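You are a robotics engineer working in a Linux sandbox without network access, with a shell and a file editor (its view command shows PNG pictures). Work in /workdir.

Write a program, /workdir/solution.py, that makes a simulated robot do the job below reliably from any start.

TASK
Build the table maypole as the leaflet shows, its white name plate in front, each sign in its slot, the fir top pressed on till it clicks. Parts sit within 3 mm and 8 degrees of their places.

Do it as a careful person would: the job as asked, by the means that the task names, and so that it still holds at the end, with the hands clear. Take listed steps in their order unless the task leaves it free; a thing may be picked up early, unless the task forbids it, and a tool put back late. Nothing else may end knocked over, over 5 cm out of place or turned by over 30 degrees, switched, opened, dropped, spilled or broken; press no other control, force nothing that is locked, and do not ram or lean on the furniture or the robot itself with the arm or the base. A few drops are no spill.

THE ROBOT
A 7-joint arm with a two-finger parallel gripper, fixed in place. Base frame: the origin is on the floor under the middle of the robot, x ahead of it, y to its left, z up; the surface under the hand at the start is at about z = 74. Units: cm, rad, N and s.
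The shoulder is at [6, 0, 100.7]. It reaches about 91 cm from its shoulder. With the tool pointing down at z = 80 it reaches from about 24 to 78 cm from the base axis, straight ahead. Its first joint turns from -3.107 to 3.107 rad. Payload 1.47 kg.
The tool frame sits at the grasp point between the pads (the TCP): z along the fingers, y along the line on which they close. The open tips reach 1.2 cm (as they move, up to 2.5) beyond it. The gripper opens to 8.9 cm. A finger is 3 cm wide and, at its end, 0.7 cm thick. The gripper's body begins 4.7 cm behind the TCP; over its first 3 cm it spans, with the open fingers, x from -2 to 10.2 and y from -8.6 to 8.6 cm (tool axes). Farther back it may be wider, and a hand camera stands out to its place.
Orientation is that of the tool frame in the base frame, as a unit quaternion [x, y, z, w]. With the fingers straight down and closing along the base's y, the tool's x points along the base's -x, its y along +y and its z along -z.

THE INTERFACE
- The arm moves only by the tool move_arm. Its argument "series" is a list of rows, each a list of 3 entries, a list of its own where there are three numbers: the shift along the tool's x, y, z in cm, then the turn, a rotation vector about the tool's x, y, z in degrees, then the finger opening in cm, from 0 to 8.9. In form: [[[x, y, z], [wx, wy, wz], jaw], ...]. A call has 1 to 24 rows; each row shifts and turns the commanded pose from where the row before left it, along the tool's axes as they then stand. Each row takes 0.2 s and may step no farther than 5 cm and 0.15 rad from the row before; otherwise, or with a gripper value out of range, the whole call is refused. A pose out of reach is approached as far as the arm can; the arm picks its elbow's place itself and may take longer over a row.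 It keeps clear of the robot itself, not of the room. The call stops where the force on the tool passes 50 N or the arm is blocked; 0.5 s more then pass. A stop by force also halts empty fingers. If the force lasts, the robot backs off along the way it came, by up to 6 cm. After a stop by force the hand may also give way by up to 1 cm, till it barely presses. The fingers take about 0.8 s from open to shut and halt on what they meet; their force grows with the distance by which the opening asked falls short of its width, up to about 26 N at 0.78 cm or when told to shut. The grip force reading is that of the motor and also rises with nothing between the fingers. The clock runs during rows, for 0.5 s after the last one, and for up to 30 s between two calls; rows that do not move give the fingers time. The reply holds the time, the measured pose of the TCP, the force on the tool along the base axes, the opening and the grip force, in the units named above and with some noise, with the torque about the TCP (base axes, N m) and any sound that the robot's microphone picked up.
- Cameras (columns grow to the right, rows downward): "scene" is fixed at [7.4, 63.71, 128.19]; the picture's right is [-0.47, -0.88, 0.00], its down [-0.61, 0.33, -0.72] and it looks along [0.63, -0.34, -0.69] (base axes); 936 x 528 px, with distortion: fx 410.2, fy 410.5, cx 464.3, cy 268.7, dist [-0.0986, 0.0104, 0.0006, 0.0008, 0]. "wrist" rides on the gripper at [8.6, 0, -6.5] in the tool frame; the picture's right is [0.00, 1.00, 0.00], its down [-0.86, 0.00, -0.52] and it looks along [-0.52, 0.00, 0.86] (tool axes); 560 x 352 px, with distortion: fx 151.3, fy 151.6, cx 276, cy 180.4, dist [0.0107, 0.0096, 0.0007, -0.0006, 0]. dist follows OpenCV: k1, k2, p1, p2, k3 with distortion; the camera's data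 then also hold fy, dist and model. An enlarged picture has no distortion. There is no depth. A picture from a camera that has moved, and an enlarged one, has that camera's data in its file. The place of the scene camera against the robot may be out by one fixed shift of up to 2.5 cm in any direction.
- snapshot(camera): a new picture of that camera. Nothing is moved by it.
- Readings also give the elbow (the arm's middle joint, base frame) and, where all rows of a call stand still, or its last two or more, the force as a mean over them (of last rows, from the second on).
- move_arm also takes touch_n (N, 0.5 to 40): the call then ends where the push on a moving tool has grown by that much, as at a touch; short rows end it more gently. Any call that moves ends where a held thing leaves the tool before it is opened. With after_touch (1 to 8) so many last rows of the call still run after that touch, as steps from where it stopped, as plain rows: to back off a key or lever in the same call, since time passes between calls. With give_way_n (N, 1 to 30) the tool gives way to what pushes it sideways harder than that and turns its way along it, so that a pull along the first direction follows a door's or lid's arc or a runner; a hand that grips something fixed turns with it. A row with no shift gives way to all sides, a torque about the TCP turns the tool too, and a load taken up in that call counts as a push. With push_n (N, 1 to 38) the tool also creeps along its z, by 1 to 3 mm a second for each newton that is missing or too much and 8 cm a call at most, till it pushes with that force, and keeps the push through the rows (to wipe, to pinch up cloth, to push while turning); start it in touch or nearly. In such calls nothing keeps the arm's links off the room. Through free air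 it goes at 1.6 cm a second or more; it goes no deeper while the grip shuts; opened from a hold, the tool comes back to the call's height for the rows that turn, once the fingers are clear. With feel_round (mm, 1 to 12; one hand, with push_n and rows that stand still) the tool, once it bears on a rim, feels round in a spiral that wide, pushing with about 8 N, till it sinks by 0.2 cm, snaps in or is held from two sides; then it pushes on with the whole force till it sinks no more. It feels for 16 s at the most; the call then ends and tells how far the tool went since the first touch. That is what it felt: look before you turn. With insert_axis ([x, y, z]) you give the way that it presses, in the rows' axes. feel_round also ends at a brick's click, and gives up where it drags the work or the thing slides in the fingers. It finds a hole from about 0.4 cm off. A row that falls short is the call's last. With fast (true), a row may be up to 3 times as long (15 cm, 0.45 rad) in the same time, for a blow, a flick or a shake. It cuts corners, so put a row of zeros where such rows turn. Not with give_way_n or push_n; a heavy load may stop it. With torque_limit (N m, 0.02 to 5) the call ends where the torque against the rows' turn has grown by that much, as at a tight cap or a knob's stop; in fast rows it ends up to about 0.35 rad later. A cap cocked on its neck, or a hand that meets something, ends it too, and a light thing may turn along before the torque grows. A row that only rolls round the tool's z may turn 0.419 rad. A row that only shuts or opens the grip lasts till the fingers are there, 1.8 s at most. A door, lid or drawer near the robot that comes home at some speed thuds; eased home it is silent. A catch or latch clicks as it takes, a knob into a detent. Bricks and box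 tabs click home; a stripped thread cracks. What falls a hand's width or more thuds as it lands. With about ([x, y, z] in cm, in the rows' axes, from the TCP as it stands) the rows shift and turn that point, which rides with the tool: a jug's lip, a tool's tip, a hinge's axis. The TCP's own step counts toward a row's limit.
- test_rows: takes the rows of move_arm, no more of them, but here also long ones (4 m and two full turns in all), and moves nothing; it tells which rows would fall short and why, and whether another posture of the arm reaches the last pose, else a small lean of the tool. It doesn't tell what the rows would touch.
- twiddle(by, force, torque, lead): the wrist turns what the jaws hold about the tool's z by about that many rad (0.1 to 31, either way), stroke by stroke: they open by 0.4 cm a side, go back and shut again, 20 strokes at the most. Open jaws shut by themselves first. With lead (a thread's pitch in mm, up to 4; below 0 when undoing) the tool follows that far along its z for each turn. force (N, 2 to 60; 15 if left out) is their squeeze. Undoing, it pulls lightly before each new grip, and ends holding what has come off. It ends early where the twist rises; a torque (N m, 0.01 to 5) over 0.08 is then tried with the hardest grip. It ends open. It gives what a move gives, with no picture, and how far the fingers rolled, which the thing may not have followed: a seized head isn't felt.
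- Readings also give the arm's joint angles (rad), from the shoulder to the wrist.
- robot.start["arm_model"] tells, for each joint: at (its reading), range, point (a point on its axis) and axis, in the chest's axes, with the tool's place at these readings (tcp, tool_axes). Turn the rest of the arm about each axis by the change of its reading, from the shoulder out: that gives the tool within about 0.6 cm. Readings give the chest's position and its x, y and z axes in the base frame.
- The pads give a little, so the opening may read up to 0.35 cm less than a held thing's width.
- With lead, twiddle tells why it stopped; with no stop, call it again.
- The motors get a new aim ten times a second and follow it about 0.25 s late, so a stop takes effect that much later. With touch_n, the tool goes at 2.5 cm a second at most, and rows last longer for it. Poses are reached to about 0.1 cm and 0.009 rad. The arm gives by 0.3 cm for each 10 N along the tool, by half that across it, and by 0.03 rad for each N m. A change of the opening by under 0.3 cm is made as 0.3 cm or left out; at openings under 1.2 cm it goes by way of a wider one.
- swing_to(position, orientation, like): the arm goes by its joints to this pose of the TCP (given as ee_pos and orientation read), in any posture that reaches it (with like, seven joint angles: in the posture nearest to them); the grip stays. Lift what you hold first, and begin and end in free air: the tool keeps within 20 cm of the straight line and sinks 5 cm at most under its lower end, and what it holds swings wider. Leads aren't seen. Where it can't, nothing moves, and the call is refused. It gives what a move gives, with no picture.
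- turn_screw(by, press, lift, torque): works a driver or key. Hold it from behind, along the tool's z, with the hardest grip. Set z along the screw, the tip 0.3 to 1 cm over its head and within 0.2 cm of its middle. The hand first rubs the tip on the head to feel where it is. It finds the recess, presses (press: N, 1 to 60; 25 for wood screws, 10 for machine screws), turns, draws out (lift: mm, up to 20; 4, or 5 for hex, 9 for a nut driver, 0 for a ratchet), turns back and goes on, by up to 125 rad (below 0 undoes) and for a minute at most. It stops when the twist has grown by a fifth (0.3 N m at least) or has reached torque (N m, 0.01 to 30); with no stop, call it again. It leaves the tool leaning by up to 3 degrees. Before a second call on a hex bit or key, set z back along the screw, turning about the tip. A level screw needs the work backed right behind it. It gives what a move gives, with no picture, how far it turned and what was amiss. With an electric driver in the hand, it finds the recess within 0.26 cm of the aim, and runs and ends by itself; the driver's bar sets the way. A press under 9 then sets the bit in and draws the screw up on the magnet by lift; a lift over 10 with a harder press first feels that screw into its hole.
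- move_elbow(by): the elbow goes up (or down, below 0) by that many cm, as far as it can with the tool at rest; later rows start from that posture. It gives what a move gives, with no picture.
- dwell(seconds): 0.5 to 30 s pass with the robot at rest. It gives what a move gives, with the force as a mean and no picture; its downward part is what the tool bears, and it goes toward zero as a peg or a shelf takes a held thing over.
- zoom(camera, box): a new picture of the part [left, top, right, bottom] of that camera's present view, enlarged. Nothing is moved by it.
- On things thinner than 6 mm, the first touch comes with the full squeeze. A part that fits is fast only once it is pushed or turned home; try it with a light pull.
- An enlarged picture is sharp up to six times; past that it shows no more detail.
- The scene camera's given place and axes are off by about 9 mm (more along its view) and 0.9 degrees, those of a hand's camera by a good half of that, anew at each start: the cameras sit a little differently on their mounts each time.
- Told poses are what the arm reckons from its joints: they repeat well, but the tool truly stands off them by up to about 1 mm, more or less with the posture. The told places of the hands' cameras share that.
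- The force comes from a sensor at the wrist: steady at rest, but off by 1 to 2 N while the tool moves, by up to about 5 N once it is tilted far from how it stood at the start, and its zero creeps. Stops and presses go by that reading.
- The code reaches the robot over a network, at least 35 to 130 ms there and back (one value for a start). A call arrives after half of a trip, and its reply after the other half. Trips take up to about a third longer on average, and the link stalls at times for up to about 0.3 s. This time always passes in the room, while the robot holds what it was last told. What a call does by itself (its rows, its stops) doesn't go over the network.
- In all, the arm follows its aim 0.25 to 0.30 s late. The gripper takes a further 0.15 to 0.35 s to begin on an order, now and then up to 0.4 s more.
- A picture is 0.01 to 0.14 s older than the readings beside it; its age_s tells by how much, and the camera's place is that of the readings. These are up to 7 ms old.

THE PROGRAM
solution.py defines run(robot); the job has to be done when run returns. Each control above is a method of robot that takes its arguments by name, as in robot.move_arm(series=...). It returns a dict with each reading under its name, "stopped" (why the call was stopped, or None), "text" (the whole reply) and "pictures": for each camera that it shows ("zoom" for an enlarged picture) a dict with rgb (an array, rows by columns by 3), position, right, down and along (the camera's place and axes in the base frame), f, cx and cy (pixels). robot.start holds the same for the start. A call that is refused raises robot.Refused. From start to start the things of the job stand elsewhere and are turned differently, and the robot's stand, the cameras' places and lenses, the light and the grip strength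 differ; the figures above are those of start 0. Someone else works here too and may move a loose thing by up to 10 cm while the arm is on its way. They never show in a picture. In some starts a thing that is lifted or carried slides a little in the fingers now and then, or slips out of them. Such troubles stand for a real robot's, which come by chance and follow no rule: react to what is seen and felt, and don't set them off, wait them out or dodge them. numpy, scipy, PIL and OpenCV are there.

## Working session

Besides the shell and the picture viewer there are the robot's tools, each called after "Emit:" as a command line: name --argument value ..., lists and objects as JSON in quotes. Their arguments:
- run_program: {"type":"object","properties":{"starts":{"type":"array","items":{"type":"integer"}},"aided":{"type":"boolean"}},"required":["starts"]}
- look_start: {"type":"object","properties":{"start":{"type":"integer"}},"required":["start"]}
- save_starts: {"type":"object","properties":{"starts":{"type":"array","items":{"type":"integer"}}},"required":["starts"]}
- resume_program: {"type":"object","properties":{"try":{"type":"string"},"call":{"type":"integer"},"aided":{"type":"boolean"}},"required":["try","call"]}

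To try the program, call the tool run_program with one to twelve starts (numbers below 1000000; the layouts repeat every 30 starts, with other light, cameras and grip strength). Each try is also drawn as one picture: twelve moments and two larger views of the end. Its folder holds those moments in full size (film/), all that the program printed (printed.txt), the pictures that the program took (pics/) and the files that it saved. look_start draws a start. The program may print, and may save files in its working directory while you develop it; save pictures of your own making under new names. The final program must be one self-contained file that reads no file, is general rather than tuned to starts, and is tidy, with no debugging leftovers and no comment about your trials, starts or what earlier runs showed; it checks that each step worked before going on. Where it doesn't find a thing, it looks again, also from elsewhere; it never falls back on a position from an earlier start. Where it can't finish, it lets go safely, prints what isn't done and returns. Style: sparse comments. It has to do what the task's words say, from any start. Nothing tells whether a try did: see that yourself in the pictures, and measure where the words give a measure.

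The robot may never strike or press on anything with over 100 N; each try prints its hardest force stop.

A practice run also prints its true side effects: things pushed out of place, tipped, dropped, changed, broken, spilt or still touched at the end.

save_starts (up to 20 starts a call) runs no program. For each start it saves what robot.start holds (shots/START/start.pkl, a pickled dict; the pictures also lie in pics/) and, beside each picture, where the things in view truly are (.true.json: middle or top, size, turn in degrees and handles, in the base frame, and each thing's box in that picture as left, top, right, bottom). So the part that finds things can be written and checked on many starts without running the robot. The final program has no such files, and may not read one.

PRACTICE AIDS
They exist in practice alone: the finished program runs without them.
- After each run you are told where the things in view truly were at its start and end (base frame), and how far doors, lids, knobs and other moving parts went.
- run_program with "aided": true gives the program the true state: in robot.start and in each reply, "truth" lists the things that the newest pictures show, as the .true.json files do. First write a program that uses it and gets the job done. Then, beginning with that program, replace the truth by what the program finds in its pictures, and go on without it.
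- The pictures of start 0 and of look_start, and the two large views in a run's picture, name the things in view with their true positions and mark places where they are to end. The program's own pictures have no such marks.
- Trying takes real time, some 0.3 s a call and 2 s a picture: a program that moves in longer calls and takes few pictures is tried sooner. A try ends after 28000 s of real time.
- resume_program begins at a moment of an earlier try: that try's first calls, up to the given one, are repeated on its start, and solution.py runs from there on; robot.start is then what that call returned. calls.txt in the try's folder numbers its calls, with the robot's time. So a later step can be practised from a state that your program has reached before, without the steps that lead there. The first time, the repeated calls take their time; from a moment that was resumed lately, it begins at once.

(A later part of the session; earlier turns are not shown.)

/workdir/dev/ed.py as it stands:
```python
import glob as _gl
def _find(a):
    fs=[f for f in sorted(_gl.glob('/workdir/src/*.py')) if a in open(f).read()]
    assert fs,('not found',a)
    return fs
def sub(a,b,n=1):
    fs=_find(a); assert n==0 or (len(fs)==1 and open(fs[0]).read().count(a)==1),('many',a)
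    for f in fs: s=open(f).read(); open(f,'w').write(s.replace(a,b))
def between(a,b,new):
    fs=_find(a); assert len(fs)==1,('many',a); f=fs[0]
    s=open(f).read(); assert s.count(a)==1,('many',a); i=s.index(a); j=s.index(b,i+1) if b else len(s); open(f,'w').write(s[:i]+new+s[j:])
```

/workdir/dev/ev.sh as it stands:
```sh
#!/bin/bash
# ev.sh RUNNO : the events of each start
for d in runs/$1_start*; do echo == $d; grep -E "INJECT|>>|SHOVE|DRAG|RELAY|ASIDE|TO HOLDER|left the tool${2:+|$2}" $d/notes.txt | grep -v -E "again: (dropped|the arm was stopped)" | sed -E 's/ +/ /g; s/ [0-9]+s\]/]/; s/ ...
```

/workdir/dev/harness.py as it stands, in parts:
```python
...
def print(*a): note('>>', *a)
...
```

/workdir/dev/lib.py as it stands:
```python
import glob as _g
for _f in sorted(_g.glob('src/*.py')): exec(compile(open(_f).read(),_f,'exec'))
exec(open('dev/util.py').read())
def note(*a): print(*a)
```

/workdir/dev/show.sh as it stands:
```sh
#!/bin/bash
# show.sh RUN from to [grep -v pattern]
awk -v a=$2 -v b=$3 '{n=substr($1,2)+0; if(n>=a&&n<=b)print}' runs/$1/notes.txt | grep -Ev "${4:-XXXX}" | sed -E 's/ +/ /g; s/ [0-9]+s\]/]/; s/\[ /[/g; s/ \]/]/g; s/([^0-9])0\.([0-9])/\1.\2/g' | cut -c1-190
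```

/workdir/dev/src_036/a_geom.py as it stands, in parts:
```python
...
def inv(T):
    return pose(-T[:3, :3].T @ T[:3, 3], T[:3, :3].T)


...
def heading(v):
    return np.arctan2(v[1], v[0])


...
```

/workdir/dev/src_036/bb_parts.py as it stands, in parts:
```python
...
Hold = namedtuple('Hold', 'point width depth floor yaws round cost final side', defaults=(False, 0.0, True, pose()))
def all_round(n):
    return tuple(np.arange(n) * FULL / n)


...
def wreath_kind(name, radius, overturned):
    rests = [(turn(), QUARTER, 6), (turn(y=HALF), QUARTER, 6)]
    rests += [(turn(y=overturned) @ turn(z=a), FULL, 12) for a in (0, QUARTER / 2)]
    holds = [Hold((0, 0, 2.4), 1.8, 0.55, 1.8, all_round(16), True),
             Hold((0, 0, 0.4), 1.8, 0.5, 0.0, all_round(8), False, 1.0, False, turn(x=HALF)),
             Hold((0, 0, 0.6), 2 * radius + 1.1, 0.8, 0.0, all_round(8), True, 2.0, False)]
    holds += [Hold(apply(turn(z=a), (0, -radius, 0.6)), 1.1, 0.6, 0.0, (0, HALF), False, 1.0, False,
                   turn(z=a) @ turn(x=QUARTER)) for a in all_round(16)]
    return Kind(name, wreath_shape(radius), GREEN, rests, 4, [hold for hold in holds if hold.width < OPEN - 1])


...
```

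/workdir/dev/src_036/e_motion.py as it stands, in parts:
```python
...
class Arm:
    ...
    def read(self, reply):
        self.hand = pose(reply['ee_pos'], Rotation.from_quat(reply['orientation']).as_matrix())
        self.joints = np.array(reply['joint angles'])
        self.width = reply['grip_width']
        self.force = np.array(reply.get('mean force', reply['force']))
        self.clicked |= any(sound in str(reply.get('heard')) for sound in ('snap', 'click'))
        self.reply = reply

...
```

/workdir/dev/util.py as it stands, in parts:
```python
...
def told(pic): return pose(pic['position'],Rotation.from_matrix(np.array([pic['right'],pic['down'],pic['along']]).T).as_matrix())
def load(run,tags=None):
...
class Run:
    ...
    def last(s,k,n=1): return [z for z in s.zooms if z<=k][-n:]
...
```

```bash
cd /workdir && grep -n "STEP large\|STEP small\|STEP fir" runs/036_start67/notes.txt; dev/show.sh 036_start67 880 1075 | grep -v MEND | tail -52
```

```text
229:[901 1286s] STEP large wreath
259:[1019 1461s] STEP small wreath
271:[1068 1535s] STEP fir top
[888] inspect short cross arm .85 [40.99 42.46 89.17] lean 0 yaw 135.9 err [-.01 -.04 -.03] yaw 136.0 tilt 0 .85 free (-.00 -.00 .00|.2 -.3 -.0)
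[894] inspect red bell sign .87 [37.73 45.63 91.22] lean 0 yaw -43.6 err [-.07 .03 .02] yaw -44.0 tilt 0 .87 free (-.00 -.00 .00|.3 .5 -.0)
[894] off seat [.05 .01 .02] .0 skew -1.2
[901] inspect black flower sign .75 [44.28 39.21 91.23] lean 0 yaw -44.7 err [-.02 .01 .03] yaw -45.0 tilt 0 .75 free (.00 -.00 -.00|-.0 -.1 -.0)
[901] off seat [.02 -.05 .03] .0 skew -.1
[901] STEP large wreath
[907] inspect large wreath .77 [85.33 33.09 75.4] lean 0 yaw 76.0 err [.03 -.01 -0.] yaw -14.0 tilt 0 .76 free (-.03 .01 .08|-.1 .2 -.0)
[907] grip 3.18 1.8 4.2 tilt 45 yaw -30.9 [0. 0. 6.]
[913] take large wreath .75 [85.33 33.09 75.4] lean 0 yaw 76.0 err [.03 -.01 -0.] yaw -14.0 tilt 0 (-.01 -.07 .00|.0 -.0 -.3)
[916] take large wreath .66 [85.32 33.02 75.4] lean 0 yaw 75.7 err [.02 -.08 -0.] yaw -14.0 tilt 0 (-.00 .01 -.00|-.0 -.0 .0)
[921] in hand large wreath .48 [85.21 33.03 78.34] lean 0 yaw 75.7 err [.01 .03 .04] yaw -22.0 tilt 1 [.35 .38 .47] (-.01 -.01 -.13|.0 .3 .0)
[928] mate (.07 -.06 -.00|.0 -.0 -.0) .86 [-4. 3. -4.] [-4. -4. -4.]
[931] in hand large wreath .60 [41.11 42.39 106.76] lean 0 yaw 45.1 err [.01 -.01 .06] yaw -53.0 tilt 0 [.6 .57 .53] (.00 .01 .00|-.0 .0 -.0)
[939] peck [-.09 -.01 -1.08] -.5 [1.6 2.6 -1.4]
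[941] down [-.17 -.05 .05] [1.7 2.7 .3]
[950] inspect large wreath .75 [40.99 42.39 96.66] lean 0 yaw 37.6 err [-.01 -.01 -.04] yaw -53.0 tilt 0 .75 free (-.00 .00 .00|.1 .1 .0)
[950] off seat [-.03 -.04 -.05] .0 skew 7.6
[950] TOUCH UP [0. 0. 2.4]
[955] take large wreath .75 [40.99 42.39 96.66] lean 0 yaw 37.6 err [-.01 -.01 -.04] yaw -53.0 tilt 0 (.01 -.03 .00|.0 .0 .0)
[962] take large wreath .72 [41. 42.36 96.66] lean 0 yaw 37.7 err [-0. -.04 -.04] yaw -53.0 tilt 0 (-.01 -.00 .00|.0 -.0 -.0)
[969] twist 7.5
[978] inspect large wreath .75 [41.03 42.4 96.76] lean 0 yaw 35.3 err [.03 -0. .06] yaw -55.0 tilt 0 .74 free (-.00 .00 -.00|.1 .2 -.0)
[978] off seat [-.01 -.01 .05] .0 skew 9.9
[978] TOUCH UP [0. 0. 2.4]
[983] take large wreath .76 [41.03 42.4 96.76] lean 0 yaw 35.3 err [.03 -0. .06] yaw -55.0 tilt 0 (.05 .02 .00|-.0 .0 -.1)
[986] take large wreath .73 [41.08 42.41 96.76] lean 0 yaw 35.2 err [.08 .01 .06] yaw -55.0 tilt 0 (.00 .01 -.00|-.0 .0 -.0)
[989] twist 10.0
[998] inspect large wreath .75 [41.02 42.4 96.75] lean 0 yaw 36.6 err [.02 -0. .05] yaw -54.0 tilt 0 .75 free (.00 -.00 .00|-.2 -.1 -.0)
[998] off seat [-.02 -.02 .04] .0 skew 8.6
[998] TOUCH UP [0. 0. 2.4]
[1003] take large wreath .76 [41.02 42.4 96.75] lean 0 yaw 36.6 err [.02 -0. .05] yaw -54.0 tilt 0 (.01 -.00 .00|.0 .0 -.0)
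[1006] take large wreath .70 [41.03 42.39 96.75] lean 0 yaw 36.6 err [.03 -.01 .05] yaw -54.0 tilt 0 (.01 .00 -.00|.0 .0 .1)
[1009] twist 8.5
[1019] inspect large wreath .76 [40.99 42.5 96.72] lean 0 yaw 35.6 err [-.01 -0. .02] yaw -55.0 tilt 0 .76 free (-.00 .00 -.00|.0 .1 -.0)
[1019] off seat [-.11 .03 .01] .0 skew 9.5
[1019] STEP small wreath
[1025] inspect small wreath .77 [59.92 44.73 75.4] lean 0 yaw 99.9 err [-.08 .03 -0.] yaw -171.0 tilt 0 .77 free (-.00 .00 .02|-.1 .0 -.1)
[1025] grip .01 1.8 4.2 tilt 0 yaw -82.7 [0. 0. 6.]
[1029] take small wreath .75 [59.92 44.73 75.4] lean 0 yaw 99.9 err [-.08 .03 -0.] yaw -171.0 tilt 0 (.02 -.06 .00|.0 -.0 -.2)
[1034] take small wreath .59 [59.94 44.67 75.4] lean 0 yaw 99.7 err [-.06 -.03 -0.] yaw -171.0 tilt 0 (-.01 .01 .00|.0 .0 .4)
[1041] in hand small wreath .66 [59.92 44.62 78.47] lean 0 yaw 100.0 err [-.08 .02 -.03] yaw -171.0 tilt 0 [.66 .62 .58] (.01 .01 -.02|-.0 .0 .0)
[1048] mate (-.02 .04 -.00|-.0 .0 .0) .77 [0. 3. -0.] [0. -4. 1.]
[1051] in hand small wreath .71 [40.95 42.54 106.77] lean 0 yaw 135.2 err [-.05 -.06 .07] yaw -138.0 tilt 0 [.71 .67 .63] (.01 -.00 -.02|-.0 .0 .0)
[1059] peck [-.04 .03 -.98] -.43 [-.1 -.5 .1]
[1060] down [-.05 .05 -.01] [-.4 -.6 2.4]
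[1068] inspect small wreath .76 [41.03 42.38 99.54] lean 0 yaw 131.2 err [-.07 -.02 .04] yaw -139.0 tilt 0 .76 free (.00 -.00 -.00|-.0 -.1 .0)
[1068] off seat [.03 -.06 .03] .0 skew 4.0
[1068] STEP fir top
```

```bash
cd /workdir && cat > dev/t2.py <<'E'
exec(open('dev/lib.py').read())
np.set_printoptions(precision=1,suppress=True,linewidth=200)
import collections
D=collections.defaultdict(list)
for f in sorted(glob.glob('runs/0[23]*/log.pkl')):
    L=pickle.load(open(f,'rb')); last={}; prev=None
    for k,x in enumerate(L):
        if len(x)<4: break
        n,kw,o,st=x
        if n!='zoom' or not st or not o.get('truth'): continue
        H=told(o['pictures']['zoom'])@inv(st['told'])
        if st['held'] and prev is None:
            name=st['things'][st['held']][0]
            t=[t for t in o['truth'] if name in t['name']]
            if len(t)==1 and t[0]['name'] in last and t[0]['tilt']<5 and last[t[0]['name']]['tilt']<5 and ('wreath' in name or 'tip' in name):
                a=np.degrees(heading(H[:3,1])); D[name,st['hold'][1]].append(((a-last[t[0]['name']]['yaw'])%90,(a-t[0]['yaw'])%90,st['width']))
        prev=st['held'] or None
        for t in o['truth']: last[t['name']]=t
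for k,v in D.items():
    print(k,' '.join('%.0f>%.0f'%(a,b) for a,b,w in sorted(v)))
E
python3 dev/t2.py
```

```text
('pole tip', 1.0) 1>1 1>1 2>2 2>2 6>6 7>7 8>8 8>8 10>10 10>10 12>12 12>12 13>13 13>13 15>15 16>16 16>15 17>17 17>17 17>17 18>17 20>20 20>20 20>20 22>22 22>22 22>22 22>22 22>22 22>22 24>24 24>24 25>25 25>25 25>25 26>26 26>26 28>28 31>31 31>31 32>32 35>35 36>36 36>36 37>37 38>39 38>38 38>38 56>56 56>56 56>56
('large wreath', 1.8) 1>1 2>2 3>3 4>4 7>7 7>7 8>8 8>8 9>10 9>9 9>10 9>10 10>11 10>9 11>11 11>11 14>24 14>14 14>14 16>22 17>22 17>23 18>21 25>24 25>24 26>24 27>23 27>21 36>36 37>37 38>38 39>39 55>55 55>55 59>67 60>69 71>69 72>69 73>67 79>79 81>81 82>82 82>82 84>84 84>86 85>85 85>89 88>88 89>89
('small wreath', 1.8) 4>4 4>4 6>6 7>7 7>7 8>8 8>8 8>8 8>8 8>8 8>8 15>24 16>22 17>22 18>24 18>21 19>22 19>22 21>22 21>22 22>22 23>23 24>23 25>23 26>22 27>23 27>23 28>21 28>23 29>24 32>32 39>39 40>40 41>41 74>65 76>76 77>77 77>77 79>79 82>82 82>82 85>85 85>85 85>85 85>85 86>86 86>86 87>87 87>87 88>88 88>88 89>89
```

```bash
cd /workdir && python3 - <<'E'
exec(open('dev/ed.py').read())
sub('''    holds = [Hold((0, 0, 2.4), 1.8, 0.55, 1.8, all_round(16), True),
''','''    holds = [Hold((0, 0, 2.4), 1.8, 0.55, 1.8, all_round(16)[1::2]),  # on the flats of the hub
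             Hold((0, 0, 2.4), 1.8, 0.55, 1.8, all_round(16), True, 1.0),
''')
E
dev/show.sh 036_start67 225 345; echo; dev/show.sh 036_start63 395 610
```

```text
[226] take yellow skep sign .87 [18.14 56.59 74.29] lean 90 yaw -67.1 err [-.06 -.01 -.01] yaw -67.0 tilt 90 (.03 .04 .00|.0 -.0 .1)
[230] take yellow skep sign .00 [18.17 56.63 74.29] lean 90 yaw -67.0 err [4.17 -6.97 -.01] yaw -51.0 tilt 90 (.00 .00 .00|.0 -.0 -.0)
[230] >> Trying again: the yellow skep sign is no longer where it was
[239] NOT THERE yellow skep sign .00 [18.17 56.63 74.29] lean 90 yaw -67.0 err [4.17 -6.97 -.01] yaw -51.0 tilt 90
[252] candidates yellow skep sign .73 [14. 63.6 74.3] .47 [14.7 64.2 74.3] .44 [15.2 63.2 76.]
[260] inspect yellow skep sign .84 [14. 63.59 74.29] lean 90 yaw 129.7 err [0. -.01 -.01] yaw -51.0 tilt 90 .84 free (-.01 .01 .05|-.0 -.2 .0)
[260] RELAY [11.83 61.82 74.3] 1.5707963267995821 3.4 [0. 0. 6.]
[266] take yellow skep sign .85 [14. 63.59 74.29] lean 90 yaw 129.7 err [0. -.01 -.01] yaw -51.0 tilt 90 (-.06 .01 .00|.0 -.0 .1)
[273] take yellow skep sign .77 [13.95 63.6 74.3] lean 90 yaw 129.7 err [-.05 -0. -0.] yaw -51.0 tilt 90 (.01 .00 .00|.0 -.0 .0)
[282] in hand yellow skep sign .74 [13.9 63.59 80.29] lean 90 yaw 130.0 err [0. -.01 -.01] yaw -50.0 tilt 90 [.74 .7 .67] (.00 -.00 -.02|.0 .1 -.4)
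[283] !! move_arm stopped in row 17: the held thing left the tool; the commanded pose is now the measured one None [15.14, 60.23, 84.55] .0
[283] >> Trying again: the arm was stopped on its way
[297] candidates yellow skep sign .71 [13.3 60.8 74.3] .46 [14.2 60.3 74.4] .41 [13.4 59.9 74.4]
[304] inspect yellow skep sign .84 [13.25 60.78 74.29] lean 90 yaw 61.3 err [-.05 -.02 -.01] yaw -119.0 tilt 90 .84 free (-.00 .00 .01|-.1 .1 .0)
[304] grip 4.65 3.4 5.8 tilt -60 yaw 90.0 [0. 0. 6.]
[309] take yellow skep sign .87 [13.25 60.78 74.29] lean 90 yaw 61.3 err [-.05 -.02 -.01] yaw -119.0 tilt 90 (.06 .03 .00|-.0 -.0 -.0)
[311] take yellow skep sign .60 [13.31 60.82 74.29] lean 90 yaw 61.3 err [.01 .02 -.01] yaw -119.0 tilt 90 (-.00 -.00 -.00|.0 .0 .1)
[314] !! move_arm stopped in row 7: the held thing left the tool; the commanded pose is now the measured one None [14.56, 60.15, 79.54] 1.12
[315] >> Trying again: the yellow skep sign is not in the fingers as it should be
[328] candidates yellow skep sign .72 [13.3 61. 74.3] .45 [14.2 60.6 74.3] .41 [13.5 60.1 74.4]
[335] inspect yellow skep sign .83 [13.3 61. 74.29] lean 90 yaw 62.1 err [-0. 0. -.01] yaw -118.0 tilt 90 .83 free (.00 .00 .05|-.0 .3 .0)
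[335] grip 4.64 3.4 5.8 tilt -60 yaw 90.0 [0. 0. 6.]
[340] take yellow skep sign .89 [13.3 61. 74.29] lean 90 yaw 62.1 err [-0. 0. -.01] yaw -118.0 tilt 90 (.04 .02 .00|-.0 -.0 -.1)
[343] take yellow skep sign .82 [13.34 61.02 74.29] lean 90 yaw 62.0 err [.04 .02 -.01] yaw -118.0 tilt 90 (-.00 -.01 .00|-.0 -.0 .1)

[397] inspect green fir sign .85 [45.58 10.27 77.] lean 0 yaw -44.2 err [-.02 -.03 -0.] yaw -44.0 tilt 0 .85 free (-.01 .01 .09|-.0 -.0 -.0)
[397] grip .96 .6 3.0 tilt 0 yaw -.0 [0. 0. 6.]
[401] take green fir sign .85 [45.58 10.27 77.] lean 0 yaw -44.2 err [-.02 -.03 -0.] yaw -44.0 tilt 0 (-.04 .00 .00|-.0 .0 .1)
[407] take green fir sign .83 [45.53 10.27 77.] lean 0 yaw -44.1 err [-.07 -.03 -0.] yaw -44.0 tilt 0 (.00 .02 .00|.0 -.0 .4)
[411] in hand green fir sign .72 [45.59 10.28 80.99] lean 0 yaw -43.6 err [-.01 -.02 -.01] yaw -44.0 tilt 0 [.72 .68] (.00 .03 -.04|-.0 .0 -.1)
[412] !! move_arm stopped in row 6: the held thing left the tool; the commanded pose is now the measured one None [45.07, 20.35, 91.25] .0
[412] >> Trying again: the arm was stopped on its way
[425] candidates green fir sign .78 [51.1 23.1 74.3] .51 [50.3 23. 74.3] .50 [51.1 22.3 74.3]
[431] inspect green fir sign .87 [51.13 23.04 74.3] lean 90 yaw -41.5 err [.03 -.06 0.] yaw -42.0 tilt 90 .87 free (.00 .00 .06|-.3 .4 -.0)
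[431] RELAY [19.63 43.11 74.33] 1.5707963267966913 3.4 [0. 0. 6.]
[436] take green fir sign .86 [51.13 23.04 74.3] lean 90 yaw -41.5 err [.03 -.06 0.] yaw -42.0 tilt 90 (-.01 -.04 .00|-.0 .0 -.4)
[438] take green fir sign .85 [51.12 23. 74.3] lean 90 yaw -41.9 err [.02 -.1 0.] yaw -42.0 tilt 90 (-.02 -.03 .00|-.0 .0 .3)
[447] in hand green fir sign .83 [51.13 22.98 79.25] lean 90 yaw -41.5 err [.03 -.02 .05] yaw -42.0 tilt 90 [.83 .79 .76] (.01 .02 -.01|.0 .0 -.2)
[464] inspect green fir sign .88 [17.67 41.68 74.3] lean 90 yaw -51.1 err [-.03 -.02 0.] yaw -51.0 tilt 90 .87 free (-.00 .01 .01|-1.0 -.3 -.1)
[464] grip 7.53 3.4 5.8 tilt -45 yaw 90.0 [0. 0. 6.]
[470] take green fir sign .89 [17.67 41.68 74.3] lean 90 yaw -51.1 err [-.03 -.02 0.] yaw -51.0 tilt 90 (.07 -.06 .00|.0 -.0 .1)
[473] take green fir sign .88 [17.74 41.62 74.3] lean 90 yaw -51.1 err [.04 -.08 0.] yaw -51.0 tilt 90 (-.02 .03 .00|.0 .0 -.2)
[482] in hand green fir sign .88 [17.81 41.57 77.15] lean 90 yaw -51.3 err [.11 -.13 .05] yaw -52.0 tilt 90 [.88 .84 .79] (-.00 .04 -.04|-.1 .0 .1)
[482] TO HOLDER [0. 3.2 .5]
[489] !! move_arm stopped in row 6: the held thing left the tool; the commanded pose is now the measured one thud [49.1, 24.57, 96.68] .0
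[489] >> Trying again: the arm was stopped on its way
[504] candidates green fir sign .82 [46.9 35.6 74.3] .50 [47.6 35.2 74.3] .43 [46.9 34.1 76.5]
[512] inspect green fir sign .87 [46.96 35.59 74.3] lean 90 yaw 28.6 err [.06 -.11 0.] yaw 28.0 tilt 90 .86 free (.00 .00 .07|-.4 -.5 -.0)
[519] DRAG [47.49 34.4 77.31] [.18 -1.99 0.] [-.6 .12 -.79] [6.34 -1.28 8.27]
[523] slid [.16 -2.13 .23]
[536] candidates green fir sign .87 [47.2 33.5 74.3] .57 [47.9 33.2 74.2] .44 [47.5 33.1 76.6]
[543] inspect green fir sign .89 [47.15 33.55 74.3] lean 90 yaw 28.8 err [-.05 -.05 0.] yaw 28.0 tilt 90 .88 free (-.00 -.00 .02|-.0 -.4 -.1)
[547] DRAG [47.63 32.37 77.35] [3.81 -8.16 0.] [-.48 .23 -.85] [5.03 -2.45 8.88]
[566] slid [3.71 -8.21 .19]
[579] candidates green fir sign .83 [50.5 25.5 74.3] .52 [50.8 24.5 74.3] .51 [51.2 25.2 74.3]
[585] inspect green fir sign .89 [50.46 25.5 74.3] lean 90 yaw 28.6 err [-.04 -0. 0.] yaw 28.0 tilt 90 .88 free (-.00 .00 .06|-.3 -.3 -.0)
[585] grip 3.04 3.4 5.8 tilt -37 yaw 90.0 [0. 0. 6.]
[590] take green fir sign .86 [50.46 25.5 74.3] lean 90 yaw 28.6 err [-.04 -0. 0.] yaw 28.0 tilt 90 (.06 .01 -.00|.0 .0 .0)
[597] take green fir sign .83 [50.52 25.51 74.3] lean 90 yaw 28.6 err [.02 .01 0.] yaw 28.0 tilt 90 (-.01 -.02 .00|.0 .0 .2)
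[604] in hand green fir sign .90 [50.53 25.53 79.27] lean 90 yaw 28.2 err [.03 -.07 .07] yaw 28.0 tilt 90 [.9 .85 .82] (.03 .05 .03|-.5 .1 .4)
[604] TO HOLDER [0. 3.2 .5]
```

```bash
cd /workdir && python3 dev/build.py && cat src/a_geom.py src/b_shapes.py; df -h . | tail -1
```

```text
2290 lines
"""Builds the table maypole.

The wrist camera finds the parts by fitting models of them to its pictures. Each part is measured before it is taken,
in the fingers and again on its seat, and is lowered by touch. Lengths are in cm, angles in rad; poses are 4 x 4
matrices, T for a thing and H for the hand.
"""
import itertools
from collections import namedtuple

import cv2
import numpy as np
from scipy.optimize import least_squares
from scipy.sparse.csgraph import dijkstra
from scipy.spatial import ConvexHull, cKDTree
from scipy.spatial.transform import Rotation

UP = np.array([0.0, 0.0, 1.0])
QUARTER, HALF, FULL = np.pi / 2, np.pi, 2 * np.pi
TABLE = 74.0
OPEN = 8.9
BERTH = 0.45  # kept from tall things, which tip over unfelt
CAMERA = np.array([8.6, 0.0, -6.5])  # in the tool's frame
LEVERS = np.array([55, 55, 30, 45, 25, 28, 12.0])  # about how far the hand goes for a rad of each joint
DICE = np.random.default_rng(0)  # so that a plan that failed is not simply repeated


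class Trouble(Exception):
    """A step did not work out and may be tried again."""


class NoWay(Trouble):
    """The arm cannot get there; it has not moved."""


class BadGrip(Trouble):
    """The held part has to be put down and taken anew."""


class Lost(Trouble):
    """A part was looked for everywhere in vain."""


# ---------------------------------------------------------------- geometry

def pose(p=(0, 0, 0), R=None):
    T = np.eye(4)
    T[:3, 3] = p
    if R is not None:
        T[:3, :3] = R
    return T


def rot(vector):
    return cv2.Rodrigues(np.asarray(vector, float))[0]


def rotvec(R):
    return Rotation.from_matrix(R).as_rotvec()


def shift(x=0.0, y=0.0, z=0.0):
    return pose((x, y, z))


def turn(x=0.0, y=0.0, z=0.0):
    return pose(R=rot((x, y, z)))


def pivot(point, vector):
    """A turn about the point."""
    return pose(point, rot(vector)) @ pose(-point)


def inv(T):
    return pose(-T[:3, :3].T @ T[:3, 3], T[:3, :3].T)


def apply(T, points):
    return np.asarray(points, float) @ T[:3, :3].T + T[:3, 3]


def unit(v):
    return v / np.maximum(np.linalg.norm(v, axis=-1, keepdims=True), 1e-12)


def dot(a, b):
    return np.einsum('...i,...i->...', a, b)


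def wrap(angle, period=2 * np.pi):
    return (angle + period / 2) % period - period / 2


def heading(v):
    return np.arctan2(v[1], v[0])


def azimuth(H):
    """Where the hand's camera side points."""
    return heading(H[:3, 1]) + QUARTER


def lean(T):
    return np.arccos(np.clip(T[2, 2], -1, 1))


def apart(A, B):
    """Distance and angle between two poses."""
    return np.linalg.norm(A[:3, 3] - B[:3, 3]), np.linalg.norm(rotvec(A[:3, :3].T @ B[:3, :3]))


def blend(A, B, t):
    return pose(A[:3, 3] + t * (B[:3, 3] - A[:3, 3]), A[:3, :3] @ rot(t * rotvec(A[:3, :3].T @ B[:3, :3])))


def hand_pose(p, side, tilt=0.0):
    """Fingers down, the camera towards that side, the fingers leaning that way by tilt."""
    return pose(p) @ turn(z=side) @ turn(y=-tilt) @ turn(x=np.pi)


def ramp(x, zero, one):
    return np.clip((x - zero) / (one - zero), 0, 1)


def grid(*axes):
    return np.array(list(itertools.product(*axes)), float)


def ranked(items):
    """The items by the score that each begins with, the highest first."""
    return sorted(items, key=lambda item: -item[0])


def highest(items):
    return max(items, key=lambda item: item[0], default=(0.0, None))


class Chain:
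    """Kinematics of the arm."""

    def __init__(self, start):
        model = start['arm_model']
        chest = pose(start['chest position'], np.array(start['chest axes']).T)
        self.at = np.array(model['at'])
        self.low, self.high = np.array(model['range']).T
        self.points = apply(chest, model['point'])
        self.axes = unit(np.array(model['axis']) @ chest[:3, :3].T)
        self.tool = chest @ pose(model['tcp'], Rotation.from_matrix(np.array(model['tool_axes']).T).as_matrix())
        self.shoulder = self.points[0]

    def forward(self, q):
        """The tool's pose, and a point and the axis of each joint."""
        R, p = np.eye(3), np.zeros(3)
        points, axes = np.empty((7, 3)), np.empty((7, 3))
        for i in range(7):
            points[i], axes[i] = R @ self.points[i] + p, R @ self.axes[i]
            R = R @ rot(self.axes[i] * (q[i] - self.at[i]))
            p = points[i] - R @ self.points[i]
        return pose(p, R) @ self.tool, points, axes

    def bearing(self, p):
        return heading(np.asarray(p)[:2] - self.shoulder[:2])

    def range(self, p):
        return np.linalg.norm((p - self.shoulder)[..., :2], axis=-1)

    def allows(self, q):
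        spare = np.array([0.2, 0.15, 0.2, 0.3, 0.3, 0.3, 0.35])
        return np.all(q > self.low + spare) and np.all(q < self.high - spare) and q[3] > 0.56 and q[5] > 0.12

    def solve(self, T, q=None, strict=True):
        """Joints that reach T with the elbow up and room to spare, or None."""
        if np.linalg.norm(T[:3, 3] - 24.7 * T[:3, 2] - self.shoulder) > 73:
            return None
        fresh = q is None
        if fresh:
            q = np.array([self.bearing(T[:3, 3] - 22 * T[:3, 2]), 0.3, 0, 1.7, 0, 1.1, 0])
            first = self.forward(q)[0]
            q[6] = wrap(heading(first[:3, 1]) - heading(T[:3, 1]))
        q = np.array(q, float)
        q[2] = 0.0
        free = [0, 1, 3, 4, 5, 6]
        for _ in range(30):
            now, points, axes = self.forward(q)
            error = np.r_[(T[:3, 3] - now[:3, 3]) / 30, cv2.Rodrigues(T[:3, :3] @ now[:3, :3].T)[0].ravel()]
            if error @ error < 1e-7:
                if fresh:
                    q[6] = wrap(q[6])
                return q if self.allows(q) or not strict else None
            J = np.hstack([np.cross(axes, now[:3, 3] - points) / 30, axes]).T[:, free]
            step = np.linalg.solve(J.T @ J + 1e-3 * np.eye(6), J.T @ error)
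            q[free] += step * min(1.0, 0.5 / np.abs(step).max())
        return None


# ---------------------------------------------------------------- shapes

ANY, GREEN, RED, BROWN, WOOD, YELLOW, BLUE, WHITE, BLACK, STRIPED, BARE = range(11)


def circle(radius, z, n=40):
    a = np.arange(n) * 2 * np.pi / n
    return np.c_[radius * np.cos(a), radius * np.sin(a), np.full(n, z)]


def rectangle(sx, sy, z, x=0.0, y=0.0):
    return np.array([[x + i * sx / 2, y + j * sy / 2, z] for i, j in ((1, 1), (-1, 1), (-1, -1), (1, -1))])


def spaced(a, b, gap):
    n = max(1, int(np.linalg.norm(b - a) / gap + 0.47))
    return a + (b - a) * ((np.arange(n) + 0.5) / n)[:, None]


class Solid:
    """A convex body between two like polygons. Its edges count in a fit with the given weight."""

    def __init__(self, low, high, colour, bevel=0.0, weight=1.0, capped=True):
        self.low, self.high = low, high
        self.colour, self.bevel, self.weight, self.capped = colour, bevel, weight, capped
        self.smooth = len(low) > 7
        self.corners = np.vstack([low, high])
        self.middle = self.corners.mean(0)
        self.radius = np.linalg.norm(self.corners - self.middle, axis=1).max()
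        cap = np.cross(low[1] - low[0], low[2] - low[1])
        normals = unit(np.vstack([np.cross(np.roll(low, -1, 0) - low, high - low), cap, cap]))
        anchors = np.vstack([low, low[0], high[0]])
        self.normals = normals * np.sign(dot(normals, anchors - self.middle))[:, None]
        self.offsets = dot(self.normals, anchors)

    def edges(self, gap):
        n, rows = len(self.low), []
        for i in range(n):
            lines = [(self.low[i], self.high[i], (i - 1) % n, not self.smooth)]
            if self.capped:
                lines += [(ring[i], ring[(i + 1) % n], n + k, True) for k, ring in enumerate((self.low, self.high))]
            for a, b, other, sharp in lines:
                n1, n2 = self.normals[i], self.normals[other]
                points = spaced(a, b, gap)
                weight = self.weight * np.linalg.norm(b - a) / len(points)
                rows.append(edge_rows(points, unit(b - a), n1, n2, -n1 - n2, self.colour, weight, sharp,
                                      self.bevel * sharp))
        return np.vstack(rows)

    def skin(self, gap, rng):
        """Points spread over the surface, with their normals."""
        low, high, n = self.low, self.high, len(self.low)
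        low2, high2, side = np.roll(low, -1, 0), np.roll(high, -1, 0), np.arange(n)
        fans = [(low, low2, high, side), (high, high2, low2, side)]
        if self.capped:
            fans += [(low, low2, np.tile(low.mean(0), (n, 1)), np.full(n, n)),
                     (high, high2, np.tile(high.mean(0), (n, 1)), np.full(n, n + 1))]
        a, b, c, face = (np.concatenate(column) for column in zip(*fans))
        area = np.cumsum(np.linalg.norm(np.cross(b - a, c - a), axis=1) / 2)
        count = int(area[-1] / gap ** 2) + 1
        k = np.searchsorted(area, (np.arange(count) + 0.5) / count * area[-1])
        s, t = np.sqrt(rng.random((count, 1))), rng.random((count, 1))
        return a[k] + s * (b[k] - a[k] + t * (c[k] - b[k])), self.normals[face[k]]

    def distance(self, points):
        """A lower bound of the distance; below zero inside."""
        return (points @ self.normals.T - self.offsets).max(1)

    def hides(self, eye, points, grow):
        rays = eye - points
        off = np.linalg.norm(np.cross(self.middle - points, unit(rays)), axis=1)
        near = np.flatnonzero(off < self.radius + grow)
        hidden = np.zeros(len(points), bool)
        if len(near):
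            rate = rays[near] @ self.normals.T
            t = (self.offsets + grow - points[near] @ self.normals.T) / np.where(rate == 0, 1e-12, rate)
            enter = np.where(rate < 0, t, 0).max(1, initial=0)
            hidden[near] = enter < np.where(rate >= 0, t, 1).min(1, initial=1)
        return hidden


def edge_rows(points, tangent, n1, n2, inward, colour, weight, sharp=True, bevel=0.0):
    vectors = [np.broadcast_to(v, points.shape) for v in (tangent, n1, n2, unit(inward))]
    return np.hstack([points, *vectors, np.tile([colour, weight, sharp, bevel], (len(points), 1))])


def box(sx, sy, z0, z1, colour, x=0.0, y=0.0, **options):
    return Solid(rectangle(sx, sy, z0, x, y), rectangle(sx, sy, z1, x, y), colour, **options)


def cone(r0, z0, r1, z1, colour, n=40, **options):
    return Solid(circle(r0, z0, n), circle(r1, z1, n), colour, **options)


def rod(a, b, radius, colour, **options):
    u = unit(np.cross(b - a, UP))
    ring = circle(radius, 0, 8)[:, :2] @ np.array([u, unit(np.cross(b - a, u))])
    return Solid(a + ring, b + ring, colour, capped=False, **options)


def rim(corners, gap=0.12):
    """Edges of a hole in a top face."""
    rows = []
    for a, b in zip(corners, np.roll(corners, -1, 0)):
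        points = spaced(a, b, gap)
        rows.append(edge_rows(points, unit(b - a), UP, UP, (a + b) / 2 - corners.mean(0), ANY,
                              np.linalg.norm(b - a) / len(points)))
    return np.vstack(rows)


class Shape:
    """A thing as the cameras see it: edges, coloured surface points and the solids that hide them."""

    def __init__(self, solids, marks=(), paint=None, gap=0.15):
        self.solids = solids
        self.corners = np.vstack([s.corners for s in solids])
        self.middle = (self.corners.min(0) + self.corners.max(0)) / 2
        self.radius = np.linalg.norm(self.corners - self.middle, axis=1).max()
        self.edges = np.vstack([s.edges(gap) for s in solids] + list(marks))
        self.edges = self.edges[self.edges[:, 16] > 0]
        rng = np.random.default_rng(0)
        skins = [s.skin(1.7 * gap, rng) for s in solids]
        points, normals = (np.vstack(column) for column in zip(*skins))
        colours = np.concatenate([np.full(len(p), s.colour) for s, (p, _) in zip(solids, skins)])
        if paint:
            colours = paint(points, normals, colours)
        keep = rng.permutation(np.flatnonzero(self.distance(points + 0.02 * normals) > 0))
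        self.points, self.normals, self.colours = points[keep], normals[keep], colours[keep]
        cloud = np.vstack([self.corners, self.edges[:, :3], self.points])
        self.cloud = cloud[np.unique(np.round(cloud / (3 * gap)), axis=0, return_index=True)[1]]

    def distance(self, points):
        return np.min([s.distance(points) for s in self.solids], axis=0)

    def bottom(self, T):
        return apply(T, self.corners)[:, 2].min()

    def top(self, T):
        return apply(T, self.corners)[:, 2].max()

    def hides(self, eye, points, grow=-0.012):
        return np.any([s.hides(eye, points, grow) for s in self.solids], axis=0)


def pole_shape(top, body=5.5, radius=1.107, pitch=2.68, phase=1.75, share=0.49):
    """A white rod with one red band wound round it, and the given top."""
    marks = []
    for start, inward in ((0.0, UP), (share, -UP)):
        z = np.arange(0.15, body - 0.15, 0.04)
        a = 2 * np.pi * (z / pitch - start) - phase
        out = np.c_[np.cos(a), np.sin(a), 0 * a]
        tangent = unit(np.cross(UP, out) * 2 * np.pi * radius + pitch * UP)
        marks.append(edge_rows(radius * out + np.outer(z, UP), tangent, out, out, inward, RED, 0.1))

    def paint(p, n, colours):
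        band = (p[:, 2] / pitch - (np.arctan2(p[:, 1], p[:, 0]) + phase) / (2 * np.pi)) % 1 < share
        return np.where(colours == STRIPED, np.where(band & (np.abs(n[:, 2]) < 0.5), RED, WHITE), colours)
    return Shape([cone(radius, 0, radius, body, STRIPED)] + top, marks, paint)
/dev/vda        252G  5.1G   77G   7% /
```

Emit:
run_program --starts '[97,68,70,71,73,74]' --aided true

```text
start 97: the program ran to its end; ended at 1560 s after 1077 calls; force stops 0; side effects: none; picture: runs/037_start97/film.png
truly, at the start (base frame, cm): striped pole section middle [13.4, 49.4, 78.2], turned -144.0 degrees; long cross arm middle [10.2, 60.2, 74.6], turned 69.0 degrees; striped pole section middle [33.0, 73.0, 78.2], turned -89.0 degrees; short cross arm middle [25.2, 50.4, 74.6], turned 58.0 degrees; striped pole tip middle [23.7, 70.1, 81.4], turned -39.0 degrees; blue stein sign middle [59.3, 27.4, 77.0], turned -77.0 degrees; yellow skep sign middle [51.6, 32.7, 77.0], turned -77.0 degrees; white heart sign middle [60.8, 20.8, 77.0], turned -77.0 degrees; green fir sign middle [54.5, 19.4, 77.0], turned -77.0 degrees; red bell sign middle [53.1, 26.0, 77.0], turned -77.0 degrees; black flower sign middle [57.8, 34.1, 77.0], turned -77.0 degrees; large wreath middle [85.3, 33.1, 75.4], turned -14.0 degrees; small wreath middle [60.0, 44.7, 75.4], turned -171.0 degrees; little fir top middle [74.8, 21.4, 76.8], turned -30.0 degrees; peg board middle [23.7, 70.1, 75.2], turned -39.0 degrees; maypole foot middle [41.0, 42.4, 76.1], turned -45.0 degrees
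truly, at the end (base frame, cm): striped pole section middle [41.1, 42.4, 87.3], turned -135.0 degrees; long cross arm middle [41.1, 42.4, 82.5], turned 135.0 degrees; striped pole section middle [41.0, 42.4, 80.6], turned -45.0 degrees; short cross arm middle [41.1, 42.4, 89.2], turned 135.0 degrees; striped pole tip middle [41.1, 42.5, 96.0], turned -45.0 degrees; blue stein sign middle [34.7, 48.7, 84.5], turned -44.0 degrees; yellow skep sign middle [37.8, 45.6, 84.5], turned -44.0 degrees; white heart sign middle [44.3, 39.2, 84.5], turned -45.0 degrees; green fir sign middle [47.4, 36.1, 84.5], turned -45.0 degrees; red bell sign middle [37.8, 45.6, 91.2], turned -44.0 degrees; black flower sign middle [44.4, 39.2, 91.2], turned -47.0 degrees; large wreath middle [41.1, 42.5, 96.7], turned -44.0 degrees; small wreath middle [41.1, 42.5, 99.5], turned -135.0 degrees; little fir top middle [41.1, 42.5, 103.8], turned 1.0 degrees

start 68: the program ran to its end; ended at 1569 s after 1072 calls; force stops 0; side effects: none; picture: runs/037_start68/film.png
truly, at the start (base frame, cm): striped pole section middle [61.6, 19.2, 78.2], turned 42.0 degrees; long cross arm middle [39.9, 54.1, 74.6], turned 63.0 degrees; striped pole section middle [65.7, 49.5, 78.2], turned -164.0 degrees; short cross arm middle [62.6, 28.4, 74.6], turned -111.0 degrees; striped pole tip middle [53.6, 56.8, 81.4], turned -78.0 degrees; blue stein sign middle [49.1, 3.9, 77.0], turned -93.0 degrees; yellow skep sign middle [43.1, 11.1, 77.0], turned -93.0 degrees; white heart sign middle [48.7, -2.9, 77.0], turned -93.0 degrees; green fir sign middle [42.3, -2.5, 77.0], turned -93.0 degrees; red bell sign middle [42.7, 4.3, 77.0], turned -93.0 degrees; black flower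 sign middle [49.5, 10.7, 77.0], turned -93.0 degrees; large wreath middle [59.4, 9.5, 75.4], turned 163.0 degrees; small wreath middle [73.1, -6.5, 75.4], turned 159.0 degrees; little fir top middle [55.5, -5.5, 76.8], turned -65.0 degrees; maypole foot middle [49.0, 26.0, 76.1], turned -90.0 degrees; sign holder middle [45.9, 4.1, 74.8], turned -93.0 degrees
truly, at the end (base frame, cm): striped pole section middle [49.0, 26.0, 87.3], turned -1.0 degrees; long cross arm middle [49.1, 26.0, 82.5], turned 90.0 degrees; striped pole section middle [49.0, 26.0, 80.6], turned -180.0 degrees; short cross arm middle [49.0, 26.0, 89.2], turned -91.0 degrees; striped pole tip middle [49.0, 26.1, 96.0], turned -91.0 degrees; blue stein sign middle [49.0, 35.0, 84.5], turned -88.0 degrees; yellow skep sign middle [49.0, 30.6, 84.5], turned -90.0 degrees; white heart sign middle [49.1, 21.4, 84.5], turned -90.0 degrees; green fir sign middle [49.1, 17.0, 84.5], turned -89.0 degrees; red bell sign middle [49.0, 30.6, 91.2], turned -90.0 degrees; black flower sign middle [48.9, 21.4, 91.2], turned -90.0 degrees; large wreath middle [49.0, 26.1, 96.7], turned -180.0 degrees; small wreath middle [49.1, 26.1, 99.5], turned -90.0 degrees; little fir top middle [49.0, 26.1, 103.8], turned -33.0 degrees

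start 70: the program ran to its end; ended at 1540 s after 1143 calls; force stops 0; side effects: none; picture: runs/037_start70/film.png
truly, at the start (base frame, cm): striped pole section middle [18.4, 68.0, 78.2], turned -81.0 degrees; long cross arm middle [12.3, 44.7, 74.6], turned 114.0 degrees; striped pole section middle [5.5, 45.3, 75.1], turned 107.0 degrees; short cross arm middle [32.7, 49.0, 74.6], turned 87.0 degrees; striped pole tip middle [33.8, 63.3, 81.4], turned -46.0 degrees; blue stein sign middle [65.0, 14.6, 77.0], turned -53.0 degrees; yellow skep sign middle [55.8, 16.1, 77.0], turned -53.0 degrees; white heart sign middle [69.1, 9.2, 77.0], turned -53.0 degrees; green fir sign middle [64.0, 5.3, 77.0], turned -53.0 degrees; red bell sign middle [59.9, 10.7, 77.0], turned -53.0 degrees; black flower sign middle [60.9, 20.0, 77.0], turned -53.0 degrees; large wreath middle [56.0, 40.5, 75.4], turned -99.0 degrees; small wreath middle [80.2, 15.4, 75.4], turned 111.0 degrees; little fir top middle [68.2, 23.2, 76.8], turned -23.0 degrees; maypole foot middle [41.0, 35.4, 76.1], turned -45.0 degrees; peg board middle [33.8, 63.3, 75.2], turned -46.0 degrees
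truly, at the end (base frame, cm): striped pole section middle [41.0, 35.4, 87.3], turned -135.0 degrees; long cross arm middle [41.1, 35.4, 82.5], turned 136.0 degrees; striped pole section middle [41.0, 35.4, 80.6], turned -134.0 degrees; short cross arm middle [41.0, 35.4, 89.2], turned 135.0 degrees; striped pole tip middle [41.0, 35.5, 96.0], turned -45.0 degrees; blue stein sign middle [34.6, 41.7, 84.5], turned -44.0 degrees; white heart sign middle [44.3, 32.2, 84.5], turned -44.0 degrees; green fir sign middle [47.5, 29.1, 84.5], turned -44.0 degrees; red bell sign middle [37.7, 38.7, 91.2], turned -44.0 degrees; black flower sign middle [44.2, 32.2, 91.2], turned -45.0 degrees; large wreath middle [41.0, 35.5, 96.7], turned -45.0 degrees; small wreath middle [41.0, 35.5, 99.5], turned 135.0 degrees; little fir top middle [41.0, 35.5, 103.8], turned 6.0 degrees

start 71: the program ran to its end; ended at 1370 s after 979 calls; force stops 0; side effects: none; picture: runs/037_start71/film.png
truly, at the start (base frame, cm): striped pole section middle [21.3, 37.8, 78.2], turned -175.0 degrees; long cross arm middle [10.2, 53.9, 74.6], turned 131.0 degrees; striped pole section middle [29.7, 70.6, 78.2], turned 73.0 degrees; short cross arm middle [40.2, 53.5, 74.6], turned 42.0 degrees; striped pole tip middle [24.8, 58.4, 81.4], turned -20.0 degrees; blue stein sign middle [58.2, 12.3, 77.0], turned -28.0 degrees; yellow skep sign middle [49.2, 9.8, 77.0], turned -28.0 degrees; white heart sign middle [64.3, 9.2, 77.0], turned -28.0 degrees; green fir sign middle [61.3, 3.5, 77.0], turned -28.0 degrees; red bell sign middle [55.3, 6.6, 77.0], turned -28.0 degrees; black flower sign middle [52.2, 15.5, 77.0], turned -28.0 degrees; large wreath middle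 [58.4, 38.7, 75.4], turned -135.0 degrees; small wreath middle [66.7, 20.7, 75.4], turned 3.0 degrees; little fir top middle [68.9, 0.5, 76.8], turned -27.0 degrees; peg board middle [24.8, 58.4, 75.2], turned -20.0 degrees; maypole foot middle [41.0, 35.4, 76.1], turned -45.0 degrees
truly, at the end (base frame, cm): striped pole section middle [41.1, 35.4, 87.3], turned 135.0 degrees; long cross arm middle [41.0, 35.4, 82.5], turned -46.0 degrees; striped pole section middle [41.0, 35.3, 80.6], turned 45.0 degrees; short cross arm middle [41.0, 35.4, 89.2], turned 135.0 degrees; striped pole tip middle [41.1, 35.4, 96.0], turned -46.0 degrees; blue stein sign middle [34.7, 41.7, 84.5], turned -45.0 degrees; yellow skep sign middle [37.8, 38.7, 84.5], turned -45.0 degrees; white heart sign middle [44.2, 32.1, 84.5], turned -46.0 degrees; green fir sign middle [47.3, 29.0, 84.5], turned -45.0 degrees; red bell sign middle [37.8, 38.6, 91.2], turned -45.0 degrees; black flower sign middle [44.3, 32.2, 91.2], turned -45.0 degrees; large wreath middle [41.1, 35.4, 96.7], turned -135.0 degrees; small wreath middle [41.0, 35.4, 99.5], turned 45.0 degrees; little fir top middle [41.1, 35.4, 103.8], turned 18.0 degrees

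start 73: the program ran to its end; ended at 1520 s after 1066 calls; force stops 0; side effects: none; picture: runs/037_start73/film.png
truly, at the start (base frame, cm): striped pole section middle [29.0, 66.3, 78.2], turned 109.0 degrees; long cross arm middle [16.6, 56.1, 74.6], turned 118.0 degrees; striped pole section middle [9.4, 78.4, 78.2], turned 144.0 degrees; short cross arm middle [19.8, 66.2, 74.6], turned 114.0 degrees; striped pole tip middle [23.7, 82.1, 81.4], turned -32.0 degrees; blue stein sign middle [49.6, 36.3, 77.0], turned -31.0 degrees; yellow skep sign middle [40.5, 34.2, 77.0], turned -31.0 degrees; white heart sign middle [55.5, 32.8, 77.0], turned -31.0 degrees; green fir sign middle [52.2, 27.3, 77.0], turned -31.0 degrees; red bell sign middle [46.4, 30.7, 77.0], turned -31.0 degrees; black flower sign middle [43.8, 39.7, 77.0], turned -31.0 degrees; large wreath middle [56.3, 47.2, 75.4], turned -83.0 degrees; small wreath middle [63.8, 17.2, 75.4], turned -135.0 degrees; little fir top middle [70.1, 26.3, 75.3], turned -37.0 degrees; sign holder middle [48.0, 33.5, 74.8], turned -31.0 degrees
truly, at the end (base frame, cm): striped pole section middle [37.5, 53.1, 87.3], turned 45.0 degrees; long cross arm middle [37.5, 53.1, 82.5], turned 135.0 degrees; striped pole section middle [37.5, 53.1, 80.6], turned 135.0 degrees; short cross arm middle [37.5, 53.1, 89.2], turned 135.0 degrees; striped pole tip middle [37.5, 53.1, 96.0], turned -135.0 degrees; blue stein sign middle [31.1, 59.3, 84.5], turned -45.0 degrees; yellow skep sign middle [34.2, 56.3, 84.5], turned -45.0 degrees; white heart sign middle [40.7, 49.8, 84.5], turned -45.0 degrees; green fir sign middle [43.9, 46.7, 84.5], turned -44.0 degrees; red bell sign middle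 [34.3, 56.4, 91.2], turned -45.0 degrees; black flower sign middle [40.8, 49.9, 91.2], turned -45.0 degrees; large wreath middle [37.5, 53.1, 96.7], turned -45.0 degrees; small wreath middle [37.5, 53.1, 99.5], turned -135.0 degrees; little fir top middle [37.5, 53.1, 103.8], turned -100.0 degrees

start 74: the program ran to its end; ended at 1478 s after 1076 calls; force stops 0; side effects: none; picture: runs/037_start74/film.png
truly, at the start (base frame, cm): striped pole section middle [9.5, 76.4, 78.2], turned -144.0 degrees; long cross arm middle [13.2, 38.2, 74.6], turned 151.0 degrees; striped pole section middle [31.2, 63.5, 78.2], turned -168.0 degrees; short cross arm middle [19.0, 49.5, 74.6], turned -82.0 degrees; striped pole tip middle [18.8, 66.2, 81.4], turned -46.0 degrees; blue stein sign middle [43.0, 25.4, 77.0], turned -19.0 degrees; yellow skep sign middle [34.5, 21.5, 77.0], turned -19.0 degrees; white heart sign middle [49.4, 23.2, 77.0], turned -19.0 degrees; green fir sign middle [47.4, 17.2, 77.0], turned -19.0 degrees; red bell sign middle [40.9, 19.3, 77.0], turned -19.0 degrees; black flower sign middle [36.5, 27.6, 77.0], turned -19.0 degrees; large wreath middle [42.2, 48.0, 75.4], turned -158.0 degrees; small wreath middle [60.9, 9.9, 75.4], turned -130.0 degrees; little fir top middle [59.7, 25.4, 76.8], turned -49.0 degrees; maypole foot middle [30.4, 38.9, 76.1], turned -45.0 degrees; peg board middle [18.8, 66.2, 75.2], turned -46.0 degrees
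truly, at the end (base frame, cm): striped pole section middle [30.4, 38.9, 80.6], turned -135.0 degrees; long cross arm middle [30.4, 38.9, 82.5], turned 134.0 degrees; striped pole section middle [30.5, 38.9, 87.3], turned 135.0 degrees; short cross arm middle [30.5, 39.0, 89.2], turned -45.0 degrees; striped pole tip middle [30.5, 38.9, 96.0], turned -47.0 degrees; blue stein sign middle [24.1, 45.3, 84.5], turned -45.0 degrees; yellow skep sign middle [27.2, 42.2, 84.5], turned -45.0 degrees; white heart sign middle [33.6, 35.6, 84.5], turned -46.0 degrees; green fir sign middle [36.7, 32.5, 84.5], turned -46.0 degrees; red bell sign middle [27.2, 42.2, 91.2], turned -45.0 degrees; black flower sign middle [33.7, 35.7, 91.2], turned 132.0 degrees; large wreath middle [30.4, 39.0, 96.7], turned -135.0 degrees; small wreath middle [30.4, 39.0, 99.5], turned -45.0 degrees; little fir top middle [30.5, 38.9, 103.8], turned -14.0 degrees
```

```bash
cd /workdir; python3 dev/judge.py 037; dev/ev.sh 037 "TOUCH UP|snap"; cp -r src dev/src_037; grep -h "press" runs/037_start*/notes.txt | grep snap | cut -c1-120
```

```text
037_start68 | small wr 0.14 | stein 2.00 | section low 0.00
037_start70 | fir sign 0.15 | section low 1.00 | section low 0.00
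037_start71 | section low 0.10 | long cross 1.00 | section low 0.00
037_start73 | flower 0.16 | fir sign 1.00 | section low 0.00
037_start74 | short cross 0.14 | flower 3.00 | section low 0.00
037_start97 | flower 0.16 | flower 2.00 | section low 0.00
== runs/037_start68
[310] >> the blue stein sign slid in the fingers
[502] >> the short cross arm is no longer where it was
[860] !! SLIP None [73.26, -3.89, 90.44] .0
[998] !! move_arm None snap [49.13, 25.98, 108.96] .0
[998] press [.06 -.01 -.2] [-1.44 .33 17.34] .0 snap
[1070] >> The maypole is built.
== runs/037_start70
[76] RELAY [22.54 53.66 74.02] .0 2.0 [0. 0. 6.]
[535] >> the pole section slid in the fingers
   (x2)
[1066] !! move_arm None snap [41.13, 35.57, 109.01] .0
[1066] press [.08 .04 -.18] [.27 -.51 16.28] .0 snap
[1141] >> The maypole is built.
== runs/037_start71
[903] !! move_arm None snap [41.29, 35.46, 108.97] .0
[903] press [.11 .06 -.2] [.14 -1.13 17.76] .0 snap
[977] >> The maypole is built.
== runs/037_start73
[891] >> the fir top is not to be made out in the fingers
[896] ASIDE [15.04 66.49 74.75] .90
[985] !! move_arm None snap [37.03, 53.17, 108.93] .0
[985] press [.02 .03 -.21] [-.44 .59 16.74] .0 snap
[1064] >> The maypole is built.
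== runs/037_start74
[77] RELAY [9.11 54.36 73.96] .0 2.0 [0. 0. 6.]
[794] TOUCH UP [4.8 0. .7]
[999] !! move_arm None snap [30.52, 39.07, 108.86] .0
[999] press [.08 .15 -.2] [.39 .14 16.29] .0 snap
[1074] >> The maypole is built.
== runs/037_start97
[78] RELAY [16.11 56.43 74.28] 1.17 3.4 [0. 0. 6.]
[783] TOUCH UP [-4.8 0. .7]
[997] !! move_arm None snap [41.23, 42.5, 108.98] .0
[997] press [.04 .04 -.2] [.26 .61 17.71] .0 snap
[1075] >> The maypole is built.
[998 1452s]   press [ 0.06 -0.01 -0.2 ] [-1.44  0.33 17.34] 0.0 snap
[1066 1426s]   press [ 0.08  0.04 -0.18] [ 0.27 -0.51 16.28] 0.0 snap
[903 1265s]   press [ 0.11  0.06 -0.2 ] [ 0.14 -1.13 17.76] 0.0 snap
[985 1394s]   press [ 0.02  0.03 -0.21] [-0.44  0.59 16.74] 0.0 snap
[999 1366s]   press [ 0.08  0.15 -0.2 ] [ 0.39  0.14 16.29] 0.0 snap
[997 1442s]   press [ 0.04  0.04 -0.2 ] [ 0.26  0.61 17.71] 0.0 snap
```

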